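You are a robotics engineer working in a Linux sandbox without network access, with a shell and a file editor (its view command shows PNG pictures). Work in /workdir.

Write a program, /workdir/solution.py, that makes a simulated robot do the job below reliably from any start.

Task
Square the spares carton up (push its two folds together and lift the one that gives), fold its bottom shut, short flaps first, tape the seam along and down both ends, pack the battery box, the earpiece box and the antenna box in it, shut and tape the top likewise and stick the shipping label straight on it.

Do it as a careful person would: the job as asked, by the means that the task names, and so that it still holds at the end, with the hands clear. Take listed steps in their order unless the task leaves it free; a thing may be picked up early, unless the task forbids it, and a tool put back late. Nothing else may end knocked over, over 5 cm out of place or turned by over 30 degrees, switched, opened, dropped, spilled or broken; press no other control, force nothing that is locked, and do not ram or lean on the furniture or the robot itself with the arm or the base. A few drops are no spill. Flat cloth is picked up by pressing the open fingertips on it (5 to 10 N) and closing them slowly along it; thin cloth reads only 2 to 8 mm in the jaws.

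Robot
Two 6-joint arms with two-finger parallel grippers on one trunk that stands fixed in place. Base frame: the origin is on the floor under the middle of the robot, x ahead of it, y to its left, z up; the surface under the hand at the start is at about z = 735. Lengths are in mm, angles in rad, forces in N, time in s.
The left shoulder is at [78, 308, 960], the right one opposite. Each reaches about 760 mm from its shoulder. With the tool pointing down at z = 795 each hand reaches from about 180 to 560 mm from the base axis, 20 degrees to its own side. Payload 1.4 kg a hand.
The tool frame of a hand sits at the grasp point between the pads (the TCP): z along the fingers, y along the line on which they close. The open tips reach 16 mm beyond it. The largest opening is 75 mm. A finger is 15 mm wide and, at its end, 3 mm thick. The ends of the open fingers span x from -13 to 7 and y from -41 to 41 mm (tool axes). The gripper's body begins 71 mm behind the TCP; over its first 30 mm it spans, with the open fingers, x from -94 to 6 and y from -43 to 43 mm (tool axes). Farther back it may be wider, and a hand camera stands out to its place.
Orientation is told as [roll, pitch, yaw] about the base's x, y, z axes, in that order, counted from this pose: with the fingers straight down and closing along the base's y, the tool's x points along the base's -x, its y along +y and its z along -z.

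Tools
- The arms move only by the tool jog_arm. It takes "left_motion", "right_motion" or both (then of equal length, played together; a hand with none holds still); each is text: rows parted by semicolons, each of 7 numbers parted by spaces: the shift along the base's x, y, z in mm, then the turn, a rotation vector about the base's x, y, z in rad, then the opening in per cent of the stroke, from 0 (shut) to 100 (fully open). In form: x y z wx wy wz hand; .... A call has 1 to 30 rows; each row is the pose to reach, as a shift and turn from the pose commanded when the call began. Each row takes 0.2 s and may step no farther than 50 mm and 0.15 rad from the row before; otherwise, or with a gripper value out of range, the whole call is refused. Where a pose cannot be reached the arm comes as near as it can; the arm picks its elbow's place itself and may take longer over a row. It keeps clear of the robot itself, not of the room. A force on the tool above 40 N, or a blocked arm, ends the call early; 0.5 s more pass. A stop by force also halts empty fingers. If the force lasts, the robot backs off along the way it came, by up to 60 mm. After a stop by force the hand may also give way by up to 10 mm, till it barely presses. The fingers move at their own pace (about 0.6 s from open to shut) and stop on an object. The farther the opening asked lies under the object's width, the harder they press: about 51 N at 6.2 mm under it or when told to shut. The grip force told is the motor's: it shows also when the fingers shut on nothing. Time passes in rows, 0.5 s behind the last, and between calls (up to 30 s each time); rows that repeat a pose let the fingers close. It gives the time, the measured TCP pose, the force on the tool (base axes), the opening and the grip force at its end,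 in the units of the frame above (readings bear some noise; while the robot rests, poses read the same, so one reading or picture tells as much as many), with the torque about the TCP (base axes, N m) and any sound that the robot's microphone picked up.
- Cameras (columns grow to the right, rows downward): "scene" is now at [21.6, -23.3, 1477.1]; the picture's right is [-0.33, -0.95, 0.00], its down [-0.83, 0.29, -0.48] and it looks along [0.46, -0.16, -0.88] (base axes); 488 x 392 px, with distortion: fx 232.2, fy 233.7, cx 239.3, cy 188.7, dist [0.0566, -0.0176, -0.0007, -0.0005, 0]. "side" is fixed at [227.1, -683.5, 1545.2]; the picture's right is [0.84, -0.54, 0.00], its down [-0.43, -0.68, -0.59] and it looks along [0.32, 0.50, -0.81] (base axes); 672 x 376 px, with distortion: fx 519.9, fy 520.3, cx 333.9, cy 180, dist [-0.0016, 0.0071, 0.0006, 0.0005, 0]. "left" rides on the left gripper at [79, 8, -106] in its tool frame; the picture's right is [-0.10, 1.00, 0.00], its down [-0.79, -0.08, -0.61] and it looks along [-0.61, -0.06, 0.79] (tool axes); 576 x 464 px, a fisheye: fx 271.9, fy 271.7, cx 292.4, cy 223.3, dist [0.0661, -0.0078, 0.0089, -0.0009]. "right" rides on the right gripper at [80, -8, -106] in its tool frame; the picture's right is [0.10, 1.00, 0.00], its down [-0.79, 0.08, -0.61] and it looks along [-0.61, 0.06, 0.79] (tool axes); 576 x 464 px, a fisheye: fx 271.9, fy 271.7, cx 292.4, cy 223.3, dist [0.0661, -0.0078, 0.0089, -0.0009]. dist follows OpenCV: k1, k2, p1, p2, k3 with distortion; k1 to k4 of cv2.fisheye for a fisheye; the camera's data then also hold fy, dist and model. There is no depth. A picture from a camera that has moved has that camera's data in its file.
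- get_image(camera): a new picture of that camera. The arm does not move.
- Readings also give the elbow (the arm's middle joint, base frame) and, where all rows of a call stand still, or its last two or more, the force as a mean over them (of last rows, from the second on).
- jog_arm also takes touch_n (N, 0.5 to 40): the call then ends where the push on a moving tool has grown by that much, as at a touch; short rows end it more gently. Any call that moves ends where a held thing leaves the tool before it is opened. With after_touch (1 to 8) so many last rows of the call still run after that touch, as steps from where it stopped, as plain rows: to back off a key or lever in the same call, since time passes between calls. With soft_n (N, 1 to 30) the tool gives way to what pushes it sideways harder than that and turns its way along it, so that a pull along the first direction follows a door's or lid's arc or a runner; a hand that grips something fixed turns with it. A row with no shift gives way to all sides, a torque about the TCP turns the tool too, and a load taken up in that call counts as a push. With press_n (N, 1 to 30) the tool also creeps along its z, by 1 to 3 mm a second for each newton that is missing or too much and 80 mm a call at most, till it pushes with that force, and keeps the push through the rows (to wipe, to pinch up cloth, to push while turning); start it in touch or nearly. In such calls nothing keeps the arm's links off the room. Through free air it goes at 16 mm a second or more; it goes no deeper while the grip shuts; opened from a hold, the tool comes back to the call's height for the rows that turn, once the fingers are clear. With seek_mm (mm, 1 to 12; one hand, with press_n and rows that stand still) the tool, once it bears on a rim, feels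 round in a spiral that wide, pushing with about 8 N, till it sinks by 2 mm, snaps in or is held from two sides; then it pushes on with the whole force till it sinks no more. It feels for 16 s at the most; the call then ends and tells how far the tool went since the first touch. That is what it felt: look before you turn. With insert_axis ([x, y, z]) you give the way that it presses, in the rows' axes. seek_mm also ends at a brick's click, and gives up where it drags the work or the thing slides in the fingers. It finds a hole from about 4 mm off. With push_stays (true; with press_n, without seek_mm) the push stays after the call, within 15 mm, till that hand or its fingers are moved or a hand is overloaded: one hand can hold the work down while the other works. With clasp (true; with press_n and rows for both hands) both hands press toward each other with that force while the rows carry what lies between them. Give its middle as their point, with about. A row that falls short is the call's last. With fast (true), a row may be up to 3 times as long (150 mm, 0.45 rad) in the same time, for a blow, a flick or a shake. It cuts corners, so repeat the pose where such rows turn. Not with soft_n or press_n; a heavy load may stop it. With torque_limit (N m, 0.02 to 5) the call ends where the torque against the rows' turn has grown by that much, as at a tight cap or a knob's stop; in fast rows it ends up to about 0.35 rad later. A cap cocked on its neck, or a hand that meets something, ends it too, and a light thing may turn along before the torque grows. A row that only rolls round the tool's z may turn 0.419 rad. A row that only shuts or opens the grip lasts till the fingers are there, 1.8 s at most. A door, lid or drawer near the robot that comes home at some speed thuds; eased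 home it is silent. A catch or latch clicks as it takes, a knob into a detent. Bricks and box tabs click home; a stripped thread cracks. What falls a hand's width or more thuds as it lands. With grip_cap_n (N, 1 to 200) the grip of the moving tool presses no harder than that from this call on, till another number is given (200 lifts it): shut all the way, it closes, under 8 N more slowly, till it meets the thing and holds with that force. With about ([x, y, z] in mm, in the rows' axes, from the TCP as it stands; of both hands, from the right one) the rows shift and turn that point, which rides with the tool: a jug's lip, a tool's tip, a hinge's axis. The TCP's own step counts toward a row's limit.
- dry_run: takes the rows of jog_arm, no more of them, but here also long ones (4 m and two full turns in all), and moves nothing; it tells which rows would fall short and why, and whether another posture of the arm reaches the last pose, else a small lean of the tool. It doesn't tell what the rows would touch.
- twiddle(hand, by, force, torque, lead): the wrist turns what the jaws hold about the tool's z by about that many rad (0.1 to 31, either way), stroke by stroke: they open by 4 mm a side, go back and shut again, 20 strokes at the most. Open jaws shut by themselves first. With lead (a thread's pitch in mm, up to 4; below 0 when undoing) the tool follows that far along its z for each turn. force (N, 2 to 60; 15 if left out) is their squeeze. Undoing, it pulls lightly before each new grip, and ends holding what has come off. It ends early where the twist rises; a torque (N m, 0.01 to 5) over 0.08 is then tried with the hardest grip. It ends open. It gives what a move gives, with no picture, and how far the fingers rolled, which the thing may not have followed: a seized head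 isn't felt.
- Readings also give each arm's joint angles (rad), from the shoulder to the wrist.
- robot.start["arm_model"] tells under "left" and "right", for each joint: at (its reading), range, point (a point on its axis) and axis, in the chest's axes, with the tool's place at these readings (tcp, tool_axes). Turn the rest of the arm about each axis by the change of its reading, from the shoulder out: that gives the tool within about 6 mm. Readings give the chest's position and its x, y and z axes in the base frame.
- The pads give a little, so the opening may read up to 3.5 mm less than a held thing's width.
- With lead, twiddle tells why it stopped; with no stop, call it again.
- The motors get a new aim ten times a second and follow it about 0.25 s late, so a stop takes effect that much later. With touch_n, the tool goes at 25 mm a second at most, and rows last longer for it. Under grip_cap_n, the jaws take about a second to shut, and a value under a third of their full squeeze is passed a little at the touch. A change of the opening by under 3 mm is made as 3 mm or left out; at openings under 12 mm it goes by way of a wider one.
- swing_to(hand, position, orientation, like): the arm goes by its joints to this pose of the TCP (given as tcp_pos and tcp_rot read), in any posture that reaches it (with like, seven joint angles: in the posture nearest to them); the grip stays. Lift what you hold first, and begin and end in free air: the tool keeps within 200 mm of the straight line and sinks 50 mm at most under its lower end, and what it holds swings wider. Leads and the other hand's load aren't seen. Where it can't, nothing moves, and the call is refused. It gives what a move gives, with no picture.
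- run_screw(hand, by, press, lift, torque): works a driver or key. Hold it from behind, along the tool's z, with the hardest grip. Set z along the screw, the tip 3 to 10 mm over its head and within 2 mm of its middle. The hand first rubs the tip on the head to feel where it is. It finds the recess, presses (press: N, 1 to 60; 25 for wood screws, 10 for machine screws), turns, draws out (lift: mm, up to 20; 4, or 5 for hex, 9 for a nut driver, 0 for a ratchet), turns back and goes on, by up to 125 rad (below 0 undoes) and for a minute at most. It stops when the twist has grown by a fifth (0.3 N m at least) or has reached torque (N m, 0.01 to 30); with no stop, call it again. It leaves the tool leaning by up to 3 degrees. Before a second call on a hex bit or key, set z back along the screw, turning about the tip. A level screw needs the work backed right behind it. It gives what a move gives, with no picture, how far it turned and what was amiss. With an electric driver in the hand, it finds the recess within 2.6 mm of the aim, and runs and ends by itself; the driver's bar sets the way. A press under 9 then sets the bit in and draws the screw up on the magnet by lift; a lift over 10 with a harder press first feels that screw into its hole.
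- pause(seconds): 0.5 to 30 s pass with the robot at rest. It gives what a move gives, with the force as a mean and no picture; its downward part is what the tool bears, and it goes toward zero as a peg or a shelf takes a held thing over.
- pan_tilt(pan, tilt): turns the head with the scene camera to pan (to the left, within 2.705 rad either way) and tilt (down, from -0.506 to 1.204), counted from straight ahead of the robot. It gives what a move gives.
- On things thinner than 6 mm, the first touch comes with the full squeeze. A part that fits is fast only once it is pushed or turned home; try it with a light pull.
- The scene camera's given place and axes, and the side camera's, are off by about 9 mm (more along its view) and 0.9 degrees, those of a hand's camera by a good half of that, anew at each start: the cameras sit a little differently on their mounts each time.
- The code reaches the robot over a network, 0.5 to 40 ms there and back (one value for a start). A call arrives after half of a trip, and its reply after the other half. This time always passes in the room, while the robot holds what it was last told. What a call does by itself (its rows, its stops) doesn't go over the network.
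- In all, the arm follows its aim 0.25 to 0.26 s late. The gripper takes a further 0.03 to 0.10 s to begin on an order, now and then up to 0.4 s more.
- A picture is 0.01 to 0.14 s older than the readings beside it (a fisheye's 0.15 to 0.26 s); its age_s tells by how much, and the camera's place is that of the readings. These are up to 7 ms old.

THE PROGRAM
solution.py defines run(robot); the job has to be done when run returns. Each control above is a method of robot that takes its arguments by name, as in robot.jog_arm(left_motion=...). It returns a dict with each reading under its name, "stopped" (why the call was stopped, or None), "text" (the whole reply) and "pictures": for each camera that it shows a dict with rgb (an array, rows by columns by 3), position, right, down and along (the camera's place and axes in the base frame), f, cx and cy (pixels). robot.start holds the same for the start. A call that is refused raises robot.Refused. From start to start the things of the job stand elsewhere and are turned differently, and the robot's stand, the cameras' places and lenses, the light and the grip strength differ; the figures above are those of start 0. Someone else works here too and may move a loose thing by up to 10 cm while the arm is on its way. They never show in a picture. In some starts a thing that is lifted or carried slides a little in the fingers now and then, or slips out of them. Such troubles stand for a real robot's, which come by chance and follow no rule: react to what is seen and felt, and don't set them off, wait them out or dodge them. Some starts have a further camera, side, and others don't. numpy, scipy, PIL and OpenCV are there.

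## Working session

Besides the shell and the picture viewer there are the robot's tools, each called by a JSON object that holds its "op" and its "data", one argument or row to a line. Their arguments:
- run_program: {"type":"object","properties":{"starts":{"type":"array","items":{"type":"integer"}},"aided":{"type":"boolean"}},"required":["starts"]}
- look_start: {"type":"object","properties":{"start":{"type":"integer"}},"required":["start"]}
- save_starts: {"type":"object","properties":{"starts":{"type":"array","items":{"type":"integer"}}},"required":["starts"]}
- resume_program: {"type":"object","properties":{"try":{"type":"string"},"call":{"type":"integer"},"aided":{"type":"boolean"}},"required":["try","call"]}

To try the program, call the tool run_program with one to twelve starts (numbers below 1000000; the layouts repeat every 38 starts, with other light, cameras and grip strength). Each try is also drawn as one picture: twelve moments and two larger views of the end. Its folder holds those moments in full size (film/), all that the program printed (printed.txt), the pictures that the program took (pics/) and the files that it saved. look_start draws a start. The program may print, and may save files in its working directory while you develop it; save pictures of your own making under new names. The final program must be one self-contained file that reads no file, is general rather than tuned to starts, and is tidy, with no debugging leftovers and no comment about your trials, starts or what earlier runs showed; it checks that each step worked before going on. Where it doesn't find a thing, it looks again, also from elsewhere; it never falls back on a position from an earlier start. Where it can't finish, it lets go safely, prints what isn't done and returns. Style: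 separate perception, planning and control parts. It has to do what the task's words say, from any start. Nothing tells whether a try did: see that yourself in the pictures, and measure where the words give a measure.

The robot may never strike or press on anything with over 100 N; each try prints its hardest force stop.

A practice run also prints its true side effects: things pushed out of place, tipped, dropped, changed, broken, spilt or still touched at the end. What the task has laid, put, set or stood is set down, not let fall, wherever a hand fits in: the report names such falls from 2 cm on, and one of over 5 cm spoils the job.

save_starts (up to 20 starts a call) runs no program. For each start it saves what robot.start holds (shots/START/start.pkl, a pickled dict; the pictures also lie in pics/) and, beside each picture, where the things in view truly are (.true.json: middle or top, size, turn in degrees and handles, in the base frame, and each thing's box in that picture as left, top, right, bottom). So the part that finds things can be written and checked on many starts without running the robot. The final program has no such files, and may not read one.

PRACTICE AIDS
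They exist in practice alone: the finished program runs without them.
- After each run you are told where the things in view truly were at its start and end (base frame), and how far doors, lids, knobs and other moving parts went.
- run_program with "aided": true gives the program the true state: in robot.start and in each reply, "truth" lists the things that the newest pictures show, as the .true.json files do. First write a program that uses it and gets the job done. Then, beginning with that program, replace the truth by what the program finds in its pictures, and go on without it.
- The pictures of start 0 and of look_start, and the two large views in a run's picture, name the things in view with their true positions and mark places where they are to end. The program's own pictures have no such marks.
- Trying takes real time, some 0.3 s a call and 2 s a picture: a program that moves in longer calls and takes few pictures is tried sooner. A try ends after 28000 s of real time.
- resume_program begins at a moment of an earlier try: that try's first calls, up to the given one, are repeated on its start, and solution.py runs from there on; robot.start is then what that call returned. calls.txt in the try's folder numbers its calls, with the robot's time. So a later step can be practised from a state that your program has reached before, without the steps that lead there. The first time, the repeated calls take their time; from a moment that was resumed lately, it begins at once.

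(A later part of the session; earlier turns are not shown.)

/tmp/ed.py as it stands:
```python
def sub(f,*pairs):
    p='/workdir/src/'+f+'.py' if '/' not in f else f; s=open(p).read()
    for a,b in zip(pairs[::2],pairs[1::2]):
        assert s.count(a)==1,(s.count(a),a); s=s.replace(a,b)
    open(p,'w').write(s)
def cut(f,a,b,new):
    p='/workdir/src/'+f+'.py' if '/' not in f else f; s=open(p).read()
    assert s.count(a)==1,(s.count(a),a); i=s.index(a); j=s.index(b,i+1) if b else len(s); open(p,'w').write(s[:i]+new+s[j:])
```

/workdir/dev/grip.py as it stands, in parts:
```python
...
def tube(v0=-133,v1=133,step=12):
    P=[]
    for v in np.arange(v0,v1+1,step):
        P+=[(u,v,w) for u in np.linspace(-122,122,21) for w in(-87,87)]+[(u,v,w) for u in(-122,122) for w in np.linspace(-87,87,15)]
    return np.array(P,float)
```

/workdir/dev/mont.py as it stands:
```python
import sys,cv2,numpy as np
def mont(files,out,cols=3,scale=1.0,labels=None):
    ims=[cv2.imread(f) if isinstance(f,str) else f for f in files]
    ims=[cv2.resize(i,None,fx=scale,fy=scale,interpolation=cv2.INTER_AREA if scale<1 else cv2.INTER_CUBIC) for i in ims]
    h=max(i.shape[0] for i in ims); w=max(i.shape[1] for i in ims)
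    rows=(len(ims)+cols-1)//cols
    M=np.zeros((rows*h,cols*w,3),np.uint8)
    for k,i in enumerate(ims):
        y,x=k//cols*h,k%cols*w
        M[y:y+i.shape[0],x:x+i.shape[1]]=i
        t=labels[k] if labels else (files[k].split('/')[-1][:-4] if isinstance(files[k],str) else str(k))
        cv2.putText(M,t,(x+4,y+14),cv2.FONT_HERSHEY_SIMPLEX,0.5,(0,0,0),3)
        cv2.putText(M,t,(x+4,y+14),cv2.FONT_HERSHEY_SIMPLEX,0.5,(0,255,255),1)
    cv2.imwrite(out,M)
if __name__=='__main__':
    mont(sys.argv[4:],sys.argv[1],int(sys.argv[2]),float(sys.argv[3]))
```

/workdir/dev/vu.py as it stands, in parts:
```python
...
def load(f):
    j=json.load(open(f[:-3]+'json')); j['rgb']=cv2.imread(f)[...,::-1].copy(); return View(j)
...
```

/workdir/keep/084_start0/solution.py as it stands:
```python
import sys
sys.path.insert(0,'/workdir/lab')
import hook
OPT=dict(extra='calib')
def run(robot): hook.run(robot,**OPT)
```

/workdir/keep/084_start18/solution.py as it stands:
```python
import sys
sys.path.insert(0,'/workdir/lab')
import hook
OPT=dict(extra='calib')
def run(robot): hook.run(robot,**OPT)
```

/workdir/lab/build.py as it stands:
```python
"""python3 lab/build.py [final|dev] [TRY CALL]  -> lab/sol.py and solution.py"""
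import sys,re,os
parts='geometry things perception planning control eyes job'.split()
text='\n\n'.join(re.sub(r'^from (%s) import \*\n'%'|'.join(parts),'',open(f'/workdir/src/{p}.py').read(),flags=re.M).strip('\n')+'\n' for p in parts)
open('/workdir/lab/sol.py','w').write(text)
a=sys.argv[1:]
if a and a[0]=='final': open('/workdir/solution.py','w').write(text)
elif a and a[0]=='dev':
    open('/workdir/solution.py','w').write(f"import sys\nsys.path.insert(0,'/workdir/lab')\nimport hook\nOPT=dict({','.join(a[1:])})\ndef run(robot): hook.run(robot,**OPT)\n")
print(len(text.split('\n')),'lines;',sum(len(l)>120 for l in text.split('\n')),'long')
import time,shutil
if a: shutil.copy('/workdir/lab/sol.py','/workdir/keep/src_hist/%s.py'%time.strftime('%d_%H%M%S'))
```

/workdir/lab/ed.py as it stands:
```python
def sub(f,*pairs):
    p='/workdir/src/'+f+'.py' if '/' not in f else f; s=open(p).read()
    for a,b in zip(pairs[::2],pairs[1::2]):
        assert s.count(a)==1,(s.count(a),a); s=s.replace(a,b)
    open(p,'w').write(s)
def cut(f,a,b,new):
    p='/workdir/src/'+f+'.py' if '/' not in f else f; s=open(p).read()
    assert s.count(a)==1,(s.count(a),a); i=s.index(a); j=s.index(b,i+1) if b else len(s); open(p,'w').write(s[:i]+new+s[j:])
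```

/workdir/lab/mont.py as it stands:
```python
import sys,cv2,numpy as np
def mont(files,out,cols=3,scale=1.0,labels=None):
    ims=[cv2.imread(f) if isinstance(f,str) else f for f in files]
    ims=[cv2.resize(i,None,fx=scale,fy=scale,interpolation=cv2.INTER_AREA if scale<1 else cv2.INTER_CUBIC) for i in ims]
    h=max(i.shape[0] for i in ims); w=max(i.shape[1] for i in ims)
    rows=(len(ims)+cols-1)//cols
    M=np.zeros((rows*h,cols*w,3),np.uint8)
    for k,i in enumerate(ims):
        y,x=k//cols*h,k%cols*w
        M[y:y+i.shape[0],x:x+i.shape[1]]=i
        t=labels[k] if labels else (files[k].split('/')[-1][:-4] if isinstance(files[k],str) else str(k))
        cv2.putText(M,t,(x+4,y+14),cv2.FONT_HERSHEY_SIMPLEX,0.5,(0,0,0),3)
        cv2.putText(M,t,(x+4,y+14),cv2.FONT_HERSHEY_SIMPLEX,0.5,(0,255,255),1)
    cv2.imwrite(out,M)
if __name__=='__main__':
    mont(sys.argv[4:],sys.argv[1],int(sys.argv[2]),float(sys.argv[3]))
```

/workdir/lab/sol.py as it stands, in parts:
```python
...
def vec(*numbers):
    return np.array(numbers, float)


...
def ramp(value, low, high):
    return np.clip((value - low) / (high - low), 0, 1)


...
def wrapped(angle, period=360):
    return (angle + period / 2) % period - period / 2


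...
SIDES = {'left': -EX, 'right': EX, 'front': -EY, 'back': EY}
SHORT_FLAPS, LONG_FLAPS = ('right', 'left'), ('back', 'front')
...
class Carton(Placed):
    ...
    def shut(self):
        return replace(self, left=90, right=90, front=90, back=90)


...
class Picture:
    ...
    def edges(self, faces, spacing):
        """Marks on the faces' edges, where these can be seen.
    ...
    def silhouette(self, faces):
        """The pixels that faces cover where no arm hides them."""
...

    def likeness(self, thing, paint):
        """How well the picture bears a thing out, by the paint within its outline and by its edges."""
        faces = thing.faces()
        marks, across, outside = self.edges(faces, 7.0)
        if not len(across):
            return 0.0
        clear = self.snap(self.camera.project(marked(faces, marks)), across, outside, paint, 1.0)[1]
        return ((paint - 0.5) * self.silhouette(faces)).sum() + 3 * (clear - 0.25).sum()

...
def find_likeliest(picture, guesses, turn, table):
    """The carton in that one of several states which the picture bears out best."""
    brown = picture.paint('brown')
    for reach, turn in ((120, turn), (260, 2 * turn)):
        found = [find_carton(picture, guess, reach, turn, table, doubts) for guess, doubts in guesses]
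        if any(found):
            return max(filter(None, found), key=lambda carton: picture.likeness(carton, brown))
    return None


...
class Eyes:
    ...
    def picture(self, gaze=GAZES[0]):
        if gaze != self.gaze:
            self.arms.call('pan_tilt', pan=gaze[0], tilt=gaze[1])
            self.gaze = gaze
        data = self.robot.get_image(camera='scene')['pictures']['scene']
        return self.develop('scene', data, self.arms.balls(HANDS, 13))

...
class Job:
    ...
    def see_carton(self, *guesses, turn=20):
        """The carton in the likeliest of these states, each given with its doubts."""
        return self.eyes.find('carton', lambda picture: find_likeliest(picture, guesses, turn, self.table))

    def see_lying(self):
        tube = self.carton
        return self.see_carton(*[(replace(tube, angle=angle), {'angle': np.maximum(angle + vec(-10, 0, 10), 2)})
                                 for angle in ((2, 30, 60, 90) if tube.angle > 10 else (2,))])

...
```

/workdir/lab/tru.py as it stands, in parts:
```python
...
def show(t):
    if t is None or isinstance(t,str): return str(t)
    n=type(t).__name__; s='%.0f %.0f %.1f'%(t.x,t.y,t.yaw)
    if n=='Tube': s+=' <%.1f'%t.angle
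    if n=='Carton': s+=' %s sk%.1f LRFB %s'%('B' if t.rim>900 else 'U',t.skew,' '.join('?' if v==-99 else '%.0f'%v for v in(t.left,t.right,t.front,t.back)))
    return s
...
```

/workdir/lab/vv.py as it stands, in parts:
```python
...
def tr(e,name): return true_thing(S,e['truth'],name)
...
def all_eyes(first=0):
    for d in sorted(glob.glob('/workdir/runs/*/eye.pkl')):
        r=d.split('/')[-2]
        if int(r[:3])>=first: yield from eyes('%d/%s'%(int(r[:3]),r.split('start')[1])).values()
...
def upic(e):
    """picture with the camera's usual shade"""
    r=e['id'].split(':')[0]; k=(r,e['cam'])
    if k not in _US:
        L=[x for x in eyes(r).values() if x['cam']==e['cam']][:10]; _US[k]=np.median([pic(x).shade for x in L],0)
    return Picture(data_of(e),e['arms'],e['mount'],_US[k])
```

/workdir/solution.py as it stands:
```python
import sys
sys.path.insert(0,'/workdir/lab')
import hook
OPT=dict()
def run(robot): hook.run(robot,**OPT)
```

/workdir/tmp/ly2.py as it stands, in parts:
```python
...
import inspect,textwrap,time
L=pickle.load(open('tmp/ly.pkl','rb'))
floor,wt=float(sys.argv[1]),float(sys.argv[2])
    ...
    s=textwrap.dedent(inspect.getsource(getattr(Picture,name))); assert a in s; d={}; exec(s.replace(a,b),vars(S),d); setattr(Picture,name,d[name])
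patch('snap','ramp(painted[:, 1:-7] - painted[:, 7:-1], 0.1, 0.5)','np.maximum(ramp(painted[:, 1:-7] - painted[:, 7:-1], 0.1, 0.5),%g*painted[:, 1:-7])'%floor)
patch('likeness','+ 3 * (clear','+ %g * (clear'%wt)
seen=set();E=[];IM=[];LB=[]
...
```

View /tmp/v.png

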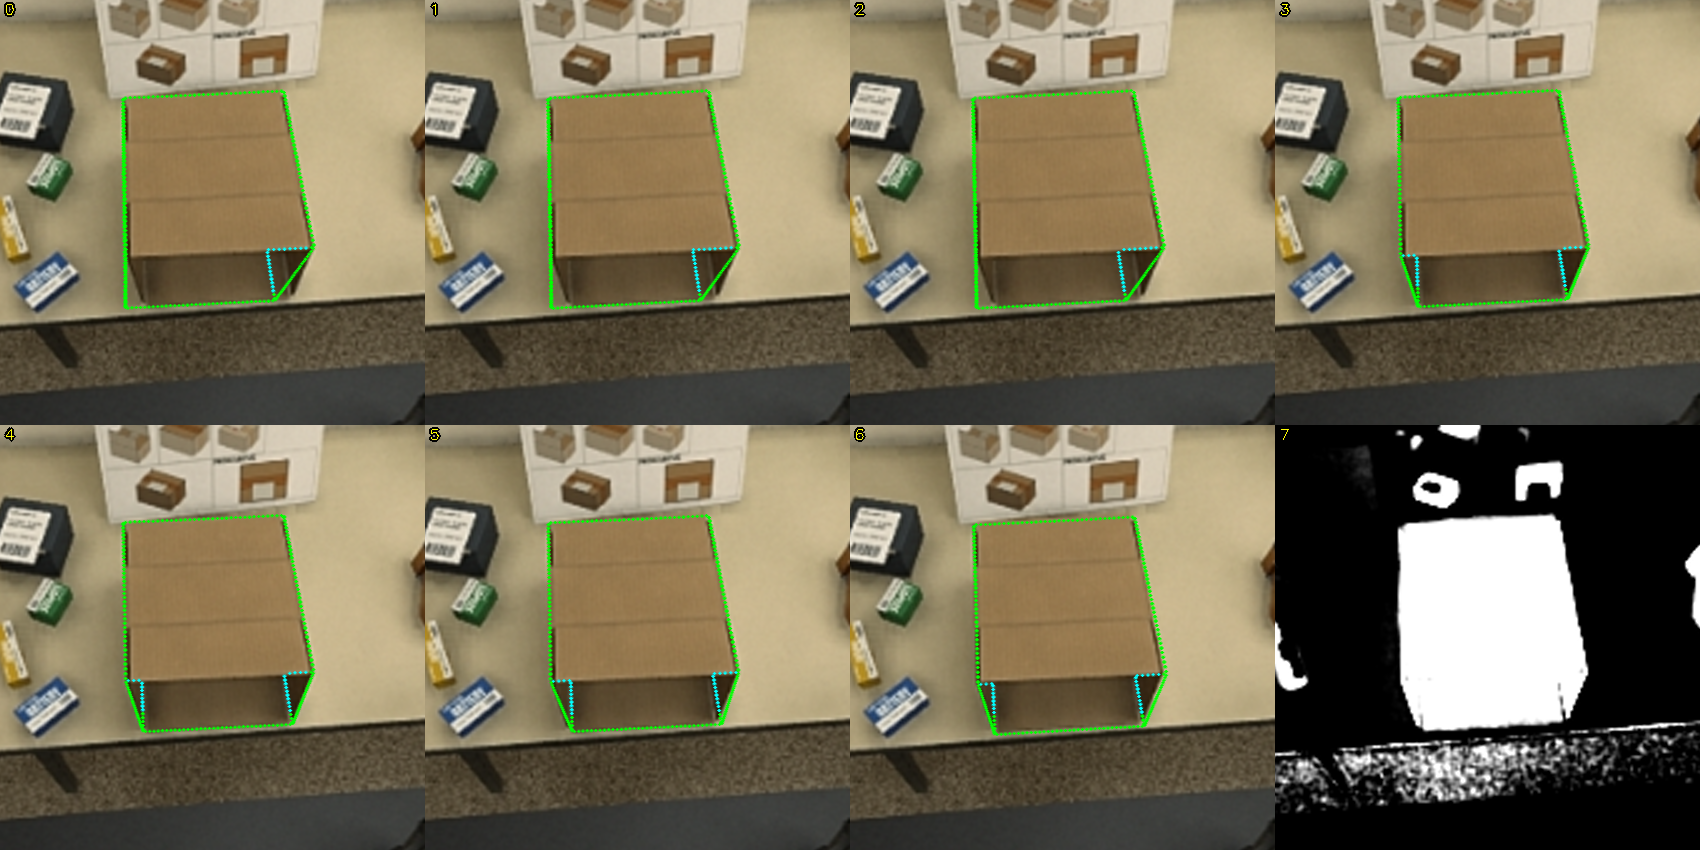

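```bash
cd /workdir && export OMP_NUM_THREADS=1 PYTHONPATH=$PYTHONPATH:lab:tmp && cat > tmp/ct.py <<'EOF'
from vv import *
L=[]
for e in all_eyes(96):
    w=e['who']; t=tr(e,'carton'); c=e['things'].get('carton')
    if w in('see_carton<tape','see_carton<see_standing') and isinstance(t,Carton): L.append((e['id'],w,{k:v for k,v in e.items() if k not in('truth','state')},t))
pickle.dump(L,open('tmp/ct.pkl','wb')); print(len(L))
EOF
python3 tmp/ct.py
cat > tmp/ct2.py <<'EOF'
from vv import *
import inspect,textwrap,time
floor,wt,off=map(float,sys.argv[1:4]); part=sys.argv[4]
def patch(name,a,b):
    s=textwrap.dedent(inspect.getsource(getattr(Picture,name))); assert a in s; d={}; exec(s.replace(a,b),vars(S),d); setattr(Picture,name,d[name])
if floor>=0:
  patch('snap','ramp(painted[:, 1:-7] - painted[:, 7:-1], 0.1, 0.5)','np.maximum(ramp(painted[:, 1:-7] - painted[:, 7:-1], 0.1, 0.5),%g*painted[:, 1:-7])'%floor)
  patch('likeness','+ 3 * (clear - 0.25)','+ %g * (clear - %g)'%(wt,off))
if 'l' in part:
  E=[]
  for i,P,T,t in pickle.load(open('tmp/ly.pkl','rb')):
    if t.angle<0: continue
    c=find_likeliest(P,[(replace(T['carton'], angle=angle), {}) for angle in range(2,107,8)],20,T['table'])
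    e=(c.x-t.x,c.y-t.y,c.yaw-t.yaw,c.angle-t.angle) if c else (99,)*4; E.append(e)
    if np.hypot(*e[:2])>10 or abs(e[3])>3: print(i,np.array(e),round(t.angle))
  print('LY',sys.argv[1:],len(E),np.sqrt(np.mean(np.square(E),0)),np.median(np.abs(E),0))
if 's' in part:
  E=[]
  for i,w,e,t in pickle.load(open('tmp/ct.pkl','rb')):
    P=upic(e); k=e['things']['carton']
    if 'tape' in w: g=[(replace(k,front=52,back=52),{}),(k.shut(),{})]
    else: g=[(k,{s:range(-15,106,10) for s in SIDES if getattr(k,s)==88 or getattr(t,s)>-99 and abs(getattr(k,s)-getattr(t,s))>20})]
    c=find_likeliest(P,g,20,e['things']['table'])
    e=[c.x-t.x,c.y-t.y,wrapped(c.yaw-t.yaw,180)]+[0 if getattr(t,s)==-99 or (s in SHORT_FLAPS and c.back>30) else getattr(c,s)-getattr(t,s) for s in SIDES] if c else (99,)*7; E.append(e)
    if np.hypot(*e[:2])>11 or abs(e[2])>4 or np.abs(e[3:]).max()>12: print(i,w[11:],np.array(e),show(t))
  print('ST',sys.argv[1:],len(E),np.sqrt(np.mean(np.square(E),0)),np.median(np.abs(E),0))
EOF
(time python3 tmp/ct2.py 0 3 0.25 s) > tmp/l0.txt 2>&1 & python3 tmp/ct2.py 0.6 10 0.6 ls > tmp/l1.txt 2>&1; wait; cat tmp/l0.txt tmp/l1.txt | cut -c1-150
```

```text
887
98/11:361 see_standing [  4.4  -0.    0.9 -41.5   0.1   0.4   0. ] 424 -122 -60.0 U sk-2.1 LRFB 25 0 -1 ?
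98/11:420 see_standing [  4.6  -0.    0.5   1.8 -33.2   0.3   0. ] 426 -116 -60.0 U sk-2.1 LRFB 37 68 -1 ?
98/11:485 see_standing [  5.4   0.5   0.1  -0.2 -24.8  -0.5   0. ] 465 -218 -30.0 U sk-1.6 LRFB 84 70 -2 ?
98/27:402 see_standing [ 1.   0.3 -0.3  0.  13.4  1.5  0. ] 398 -131 -37.0 U sk-2.3 LRFB ? 70 0 ?
98/27:410 see_standing [ 1.   0.3  0.8  0.  12.2  1.5  0. ] 416 -134 -38.0 U sk-2.2 LRFB ? 70 0 ?
98/27:418 see_standing [ 3.  -2.9  0.7  2.7 12.2  1.6  0. ] 429 -101 -63.0 U sk-2.2 LRFB -2 70 0 ?
98/27:429 see_standing [ 1.7  0.2  0.5  0.2 12.1  1.6  0. ] 430 -104 -63.0 U sk-2.3 LRFB 87 70 0 ?
98/27:437 see_standing [ 2.   0.5  0.7  0.  12.1  1.5  0. ] 482 -184 -43.0 U sk-2.3 LRFB ? 70 0 ?
98/27:446 see_standing [ 1.7  1.   0.3  1.6 12.2  0.7  0. ] 454 -220 -26.0 U sk-1.9 LRFB 86 70 0 ?
98/27:454 see_standing [  3.1   1.7   0.1   1.6 -22.5  -0.3   0. ] 495 -224 -23.0 U sk-1.9 LRFB 86 70 0 ?
98/27:505 see_standing [  2.9   2.1  -0.2  -0.6 -22.6  -0.3   0. ] 496 -227 -22.0 U sk-1.9 LRFB 86 70 -1 ?
98/27:515 see_standing [  3.3   2.1   0.7  -0.6 -21.5  -0.3   0. ] 512 -222 -25.0 U sk-1.9 LRFB 86 70 -1 ?
98/27:525 see_standing [  2.5   1.3   0.6  -0.5 -23.   -0.2   0. ] 528 -220 -27.0 U sk-1.8 LRFB 86 72 -1 ?
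98/8:169 see_standing [ 7.3 -8.6 -0.1  1.   1.  -0.6  0. ] 441 -163 -61.0 B sk-6.1 LRFB -0 0 0 ?
102/12:195 see_standing [ 9.  -9.6 -0.2  0.5  0.8 -0.7  0. ] 431 -150 -61.0 B sk-6.2 LRFB 0 -0 0 ?
103/35:435 see_standing [  3.2   0.5   0.5   0.  -41.1   0.3   0. ] 487 -172 -38.0 U sk0.0 LRFB ? 85 1 ?
ST ['0', '3', '0.25', 's'] 887 [3.8 2.2 0.6 1.7 3.3 0.9 0.3] [3.1 1.4 0.5 0.  0.6 0.5 0. ]

real	3m12.678s
user	3m3.432s
sys	0m5.255s
LY ['0.6', '10', '0.6', 'ls'] 123 [2.3 3.6 0.4 1. ] [1.6 2.4 0.3 0.6]
97/0:477 see_standing [ 1.5  2.6 -0.1  1.  14.3  1.1  0. ] 434 -110 -61.0 U sk-1.5 LRFB 1 90 1 ?
98/11:485 see_standing [ 5.6  0.3  0.  -0.2 34.6 -0.5  0. ] 465 -218 -30.0 U sk-1.6 LRFB 84 70 -2 ?
98/27:402 see_standing [ 1.   0.3 -0.3  0.  13.4  1.5  0. ] 398 -131 -37.0 U sk-2.3 LRFB ? 70 0 ?
98/27:418 see_standing [ 3.  -2.9  0.7  2.7 12.2  1.6  0. ] 429 -101 -63.0 U sk-2.2 LRFB -2 70 0 ?
98/27:429 see_standing [ 1.7  0.2  0.4 -0.3 12.1  1.6  0. ] 430 -104 -63.0 U sk-2.3 LRFB 87 70 0 ?
98/27:437 see_standing [ 1.9  0.5  0.7  0.  12.1  1.5  0. ] 482 -184 -43.0 U sk-2.3 LRFB ? 70 0 ?
98/27:446 see_standing [ 1.7  1.1  0.3  1.6 12.2  0.6  0. ] 454 -220 -26.0 U sk-1.9 LRFB 86 70 0 ?
98/27:454 see_standing [ 2.5  2.4  0.3  1.6 23.7 -0.4  0. ] 495 -224 -23.0 U sk-1.9 LRFB 86 70 0 ?
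98/27:464 see_standing [ 2.3  1.9  0.8  1.6 26.5 -0.1  0. ] 515 -221 -26.0 U sk-1.9 LRFB 86 70 0 ?
98/27:505 see_standing [  3.    2.4  -0.   -0.6 -22.6  -0.4   0. ] 496 -227 -22.0 U sk-1.9 LRFB 86 70 -1 ?
98/27:515 see_standing [ 2.2  1.8  0.3 -0.6 14.8 -0.1  0. ] 512 -222 -25.0 U sk-1.9 LRFB 86 70 -1 ?
98/27:525 see_standing [ 1.8  1.7  0.6 -0.5 34.7 -0.2  0. ] 528 -220 -27.0 U sk-1.8 LRFB 86 72 -1 ?
98/27:535 see_standing [-1.7 -3.3 -3.1 -0.6 23.9  0.4  0. ] 540 -219 -27.0 U sk0.0 LRFB 86 72 -1 ?
98/8:169 see_standing [ 7.3 -8.6 -0.1  1.   1.1 -0.5  0. ] 441 -163 -61.0 B sk-6.1 LRFB -0 0 0 ?
98/9:388 see_standing [-0.9  2.1  0.6  1.2 14.1  0.8  0. ] 434 -111 -64.0 U sk1.9 LRFB 1 90 -0 ?
102/12:195 see_standing [ 9.  -9.6 -0.2  0.5  0.8 -0.7  0. ] 431 -150 -61.0 B sk-6.2 LRFB 0 -0 0 ?
102/13:264 see_standing [ 1.2  1.2  1.3  0.  21.7  0.8  0.9] 452 -201 -61.0 B sk-0.5 LRFB ? 84 0 1
102/14:402 see_standing [ 2.1  0.4  0.1  1.4 13.3  0.6  0. ] 380 -144 -52.0 U sk1.2 LRFB 1 90 1 ?
102/19:390 see_standing [  4.1   2.7   0.7 -14.5  -4.2  -0.1   0. ] 425 -92 -64.0 U sk1.3 LRFB 89 90 1 ?
102/23:389 see_standing [  1.7   2.9   0.7 -14.4   3.9   0.7   0. ] 430 -98 -60.0 U sk1.8 LRFB 89 91 1 ?
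103/13:206 see_standing [ 0.8  0.2  0.7  0.  16.   1.   0. ] 454 -185 -56.0 B sk-1.3 LRFB ? 88 0 ?
103/13:442 see_standing [ 0.9 -1.7  1.2  0.5 14.9  2.   0. ] 420 -85 -64.0 U sk-2.3 LRFB 1 81 0 ?
103/13:450 see_standing [ 0.9 -1.7  1.4  0.9 14.   2.   0. ] 421 -86 -64.0 U sk-2.2 LRFB 1 81 0 ?
103/13:460 see_standing [  1.4  -1.2   0.9 -14.    3.6   1.8   0. ] 418 -80 -63.0 U sk-2.2 LRFB 88 81 0 ?
103/28:393 see_standing [-0.7  4.2  0.5  1.2 19.5  0.4  0. ] 445 -116 -64.0 U sk2.1 LRFB 0 84 1 ?
103/29:170 see_standing [  7.1  -3.    0.2 -13.8   0.    0.   -0.3] 430 -66 -56.0 B sk-2.3 LRFB 93 ? 0 -1
103/30:411 see_standing [  4.3  -2.6   0.5 -15.8   2.5   1.4   0. ] 402 -72 -63.0 U sk-2.2 LRFB 90 81 0 ?
103/32:413 see_standing [  2.9   3.9   0.1 -13.5   0.5   1.5   0. ] 401 -98 -61.0 U sk2.1 LRFB 89 88 0 ?
103/35:461 see_standing [  2.6   1.8   0.1 -15.8   0.5   1.    0. ] 425 -98 -64.0 U sk0.9 LRFB 91 85 1 ?
ST ['0.6', '10', '0.6', 'ls'] 887 [3.8 2.2 0.6 1.6 3.6 0.9 0.4] [3.1 1.4 0.5 0.  0.6 0.5 0. ]
```

```bash
cd /workdir && export OMP_NUM_THREADS=1 PYTHONPATH=$PYTHONPATH:lab:tmp && python3 - <<'EOF'
from ed import *
sub('perception','''    def likeness(self, thing, paint):
        """How well the picture bears a thing out, by the paint within its outline and by its edges."""''','''    def likeness(self, thing, paint, fitted=False):
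        """How well the picture bears a thing out, by its paint and its edges. Once it is fitted, all edges must show."""''',
'''        return ((paint - 0.5) * self.silhouette(faces)).sum() + 3 * (clear - 0.25).sum()''',
'''        merits = 10 * (clear - 0.6) if fitted else 3 * (clear - 0.25)
        return ((paint - 0.5) * self.silhouette(faces)).sum() + merits.sum()''',
'key=lambda carton: picture.likeness(carton, brown))','key=lambda carton: picture.likeness(carton, brown, True))')
sub('job','''        return self.see_carton(*[(replace(tube, angle=angle), {'angle': np.maximum(angle + vec(-10, 0, 10), 2)})
                                 for angle in ((2, 30, 60, 90) if tube.angle > 10 else (2,))])''','''        angles = range(2, 107, 8) if tube.angle > 10 else [2]
        return self.see_carton(*[(replace(tube, angle=angle), {}) for angle in angles])''')
sub('tmp/ct2.py','''  patch('likeness','+ 3 * (clear - 0.25)','+ %g * (clear - %g)'%(wt,off))\n''','')
EOF
python3 lab/build.py
python3 tmp/ct2.py 0 3 0.25 ls > tmp/l0.txt 2>&1 & python3 tmp/ct2.py 0.6 10 0.6 ls > tmp/l1.txt 2>&1; wait; cat tmp/l0.txt tmp/l1.txt | grep -v "^98/27" | cut -c1-150
```

```text
2912 lines; 18 long
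102/13:245 [-4.4 18.   0.2 -3.5] 94
LY ['0', '3', '0.25', 'ls'] 123 [2.3 4.1 0.4 1.1] [1.6 2.5 0.3 0.8]
98/11:361 see_standing [  4.4  -0.    0.9 -41.5   0.1   0.4   0. ] 424 -122 -60.0 U sk-2.1 LRFB 25 0 -1 ?
98/11:420 see_standing [  4.6  -0.    0.5   1.8 -33.2   0.3   0. ] 426 -116 -60.0 U sk-2.1 LRFB 37 68 -1 ?
98/11:485 see_standing [  5.4   0.5   0.1  -0.2 -24.8  -0.5   0. ] 465 -218 -30.0 U sk-1.6 LRFB 84 70 -2 ?
98/8:169 see_standing [ 7.3 -8.6 -0.1  1.   1.  -0.6  0. ] 441 -163 -61.0 B sk-6.1 LRFB -0 0 0 ?
102/12:195 see_standing [ 9.  -9.6 -0.2  0.5  0.8 -0.7  0. ] 431 -150 -61.0 B sk-6.2 LRFB 0 -0 0 ?
103/35:435 see_standing [  3.2   0.5   0.5   0.  -41.1   0.3   0. ] 487 -172 -38.0 U sk0.0 LRFB ? 85 1 ?
ST ['0', '3', '0.25', 'ls'] 887 [3.8 2.2 0.6 1.7 3.3 0.9 0.3] [3.1 1.4 0.5 0.  0.6 0.5 0. ]
LY ['0.6', '10', '0.6', 'ls'] 123 [2.3 3.6 0.4 1. ] [1.6 2.4 0.3 0.6]
98/11:361 see_standing [  4.5  -0.    0.9 -41.4   0.1   0.4   0. ] 424 -122 -60.0 U sk-2.1 LRFB 25 0 -1 ?
98/11:420 see_standing [  4.6   0.    0.5   1.8 -33.2   0.3   0. ] 426 -116 -60.0 U sk-2.1 LRFB 37 68 -1 ?
98/11:485 see_standing [  5.4   0.5   0.1  -0.2 -24.8  -0.6   0. ] 465 -218 -30.0 U sk-1.6 LRFB 84 70 -2 ?
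98/8:169 see_standing [ 7.3 -8.6 -0.1  1.   1.1 -0.5  0. ] 441 -163 -61.0 B sk-6.1 LRFB -0 0 0 ?
102/12:195 see_standing [ 9.  -9.6 -0.2  0.5  0.8 -0.7  0. ] 431 -150 -61.0 B sk-6.2 LRFB 0 -0 0 ?
103/29:170 see_standing [  7.1  -3.    0.2 -13.8   0.    0.   -0.3] 430 -66 -56.0 B sk-2.3 LRFB 93 ? 0 -1
103/35:435 see_standing [  3.2   0.5   0.5   0.  -41.1   0.3   0. ] 487 -172 -38.0 U sk0.0 LRFB ? 85 1 ?
ST ['0.6', '10', '0.6', 'ls'] 887 [3.8 2.2 0.6 1.7 3.4 0.9 0.3] [3.1 1.4 0.5 0.  0.6 0.5 0. ]
```

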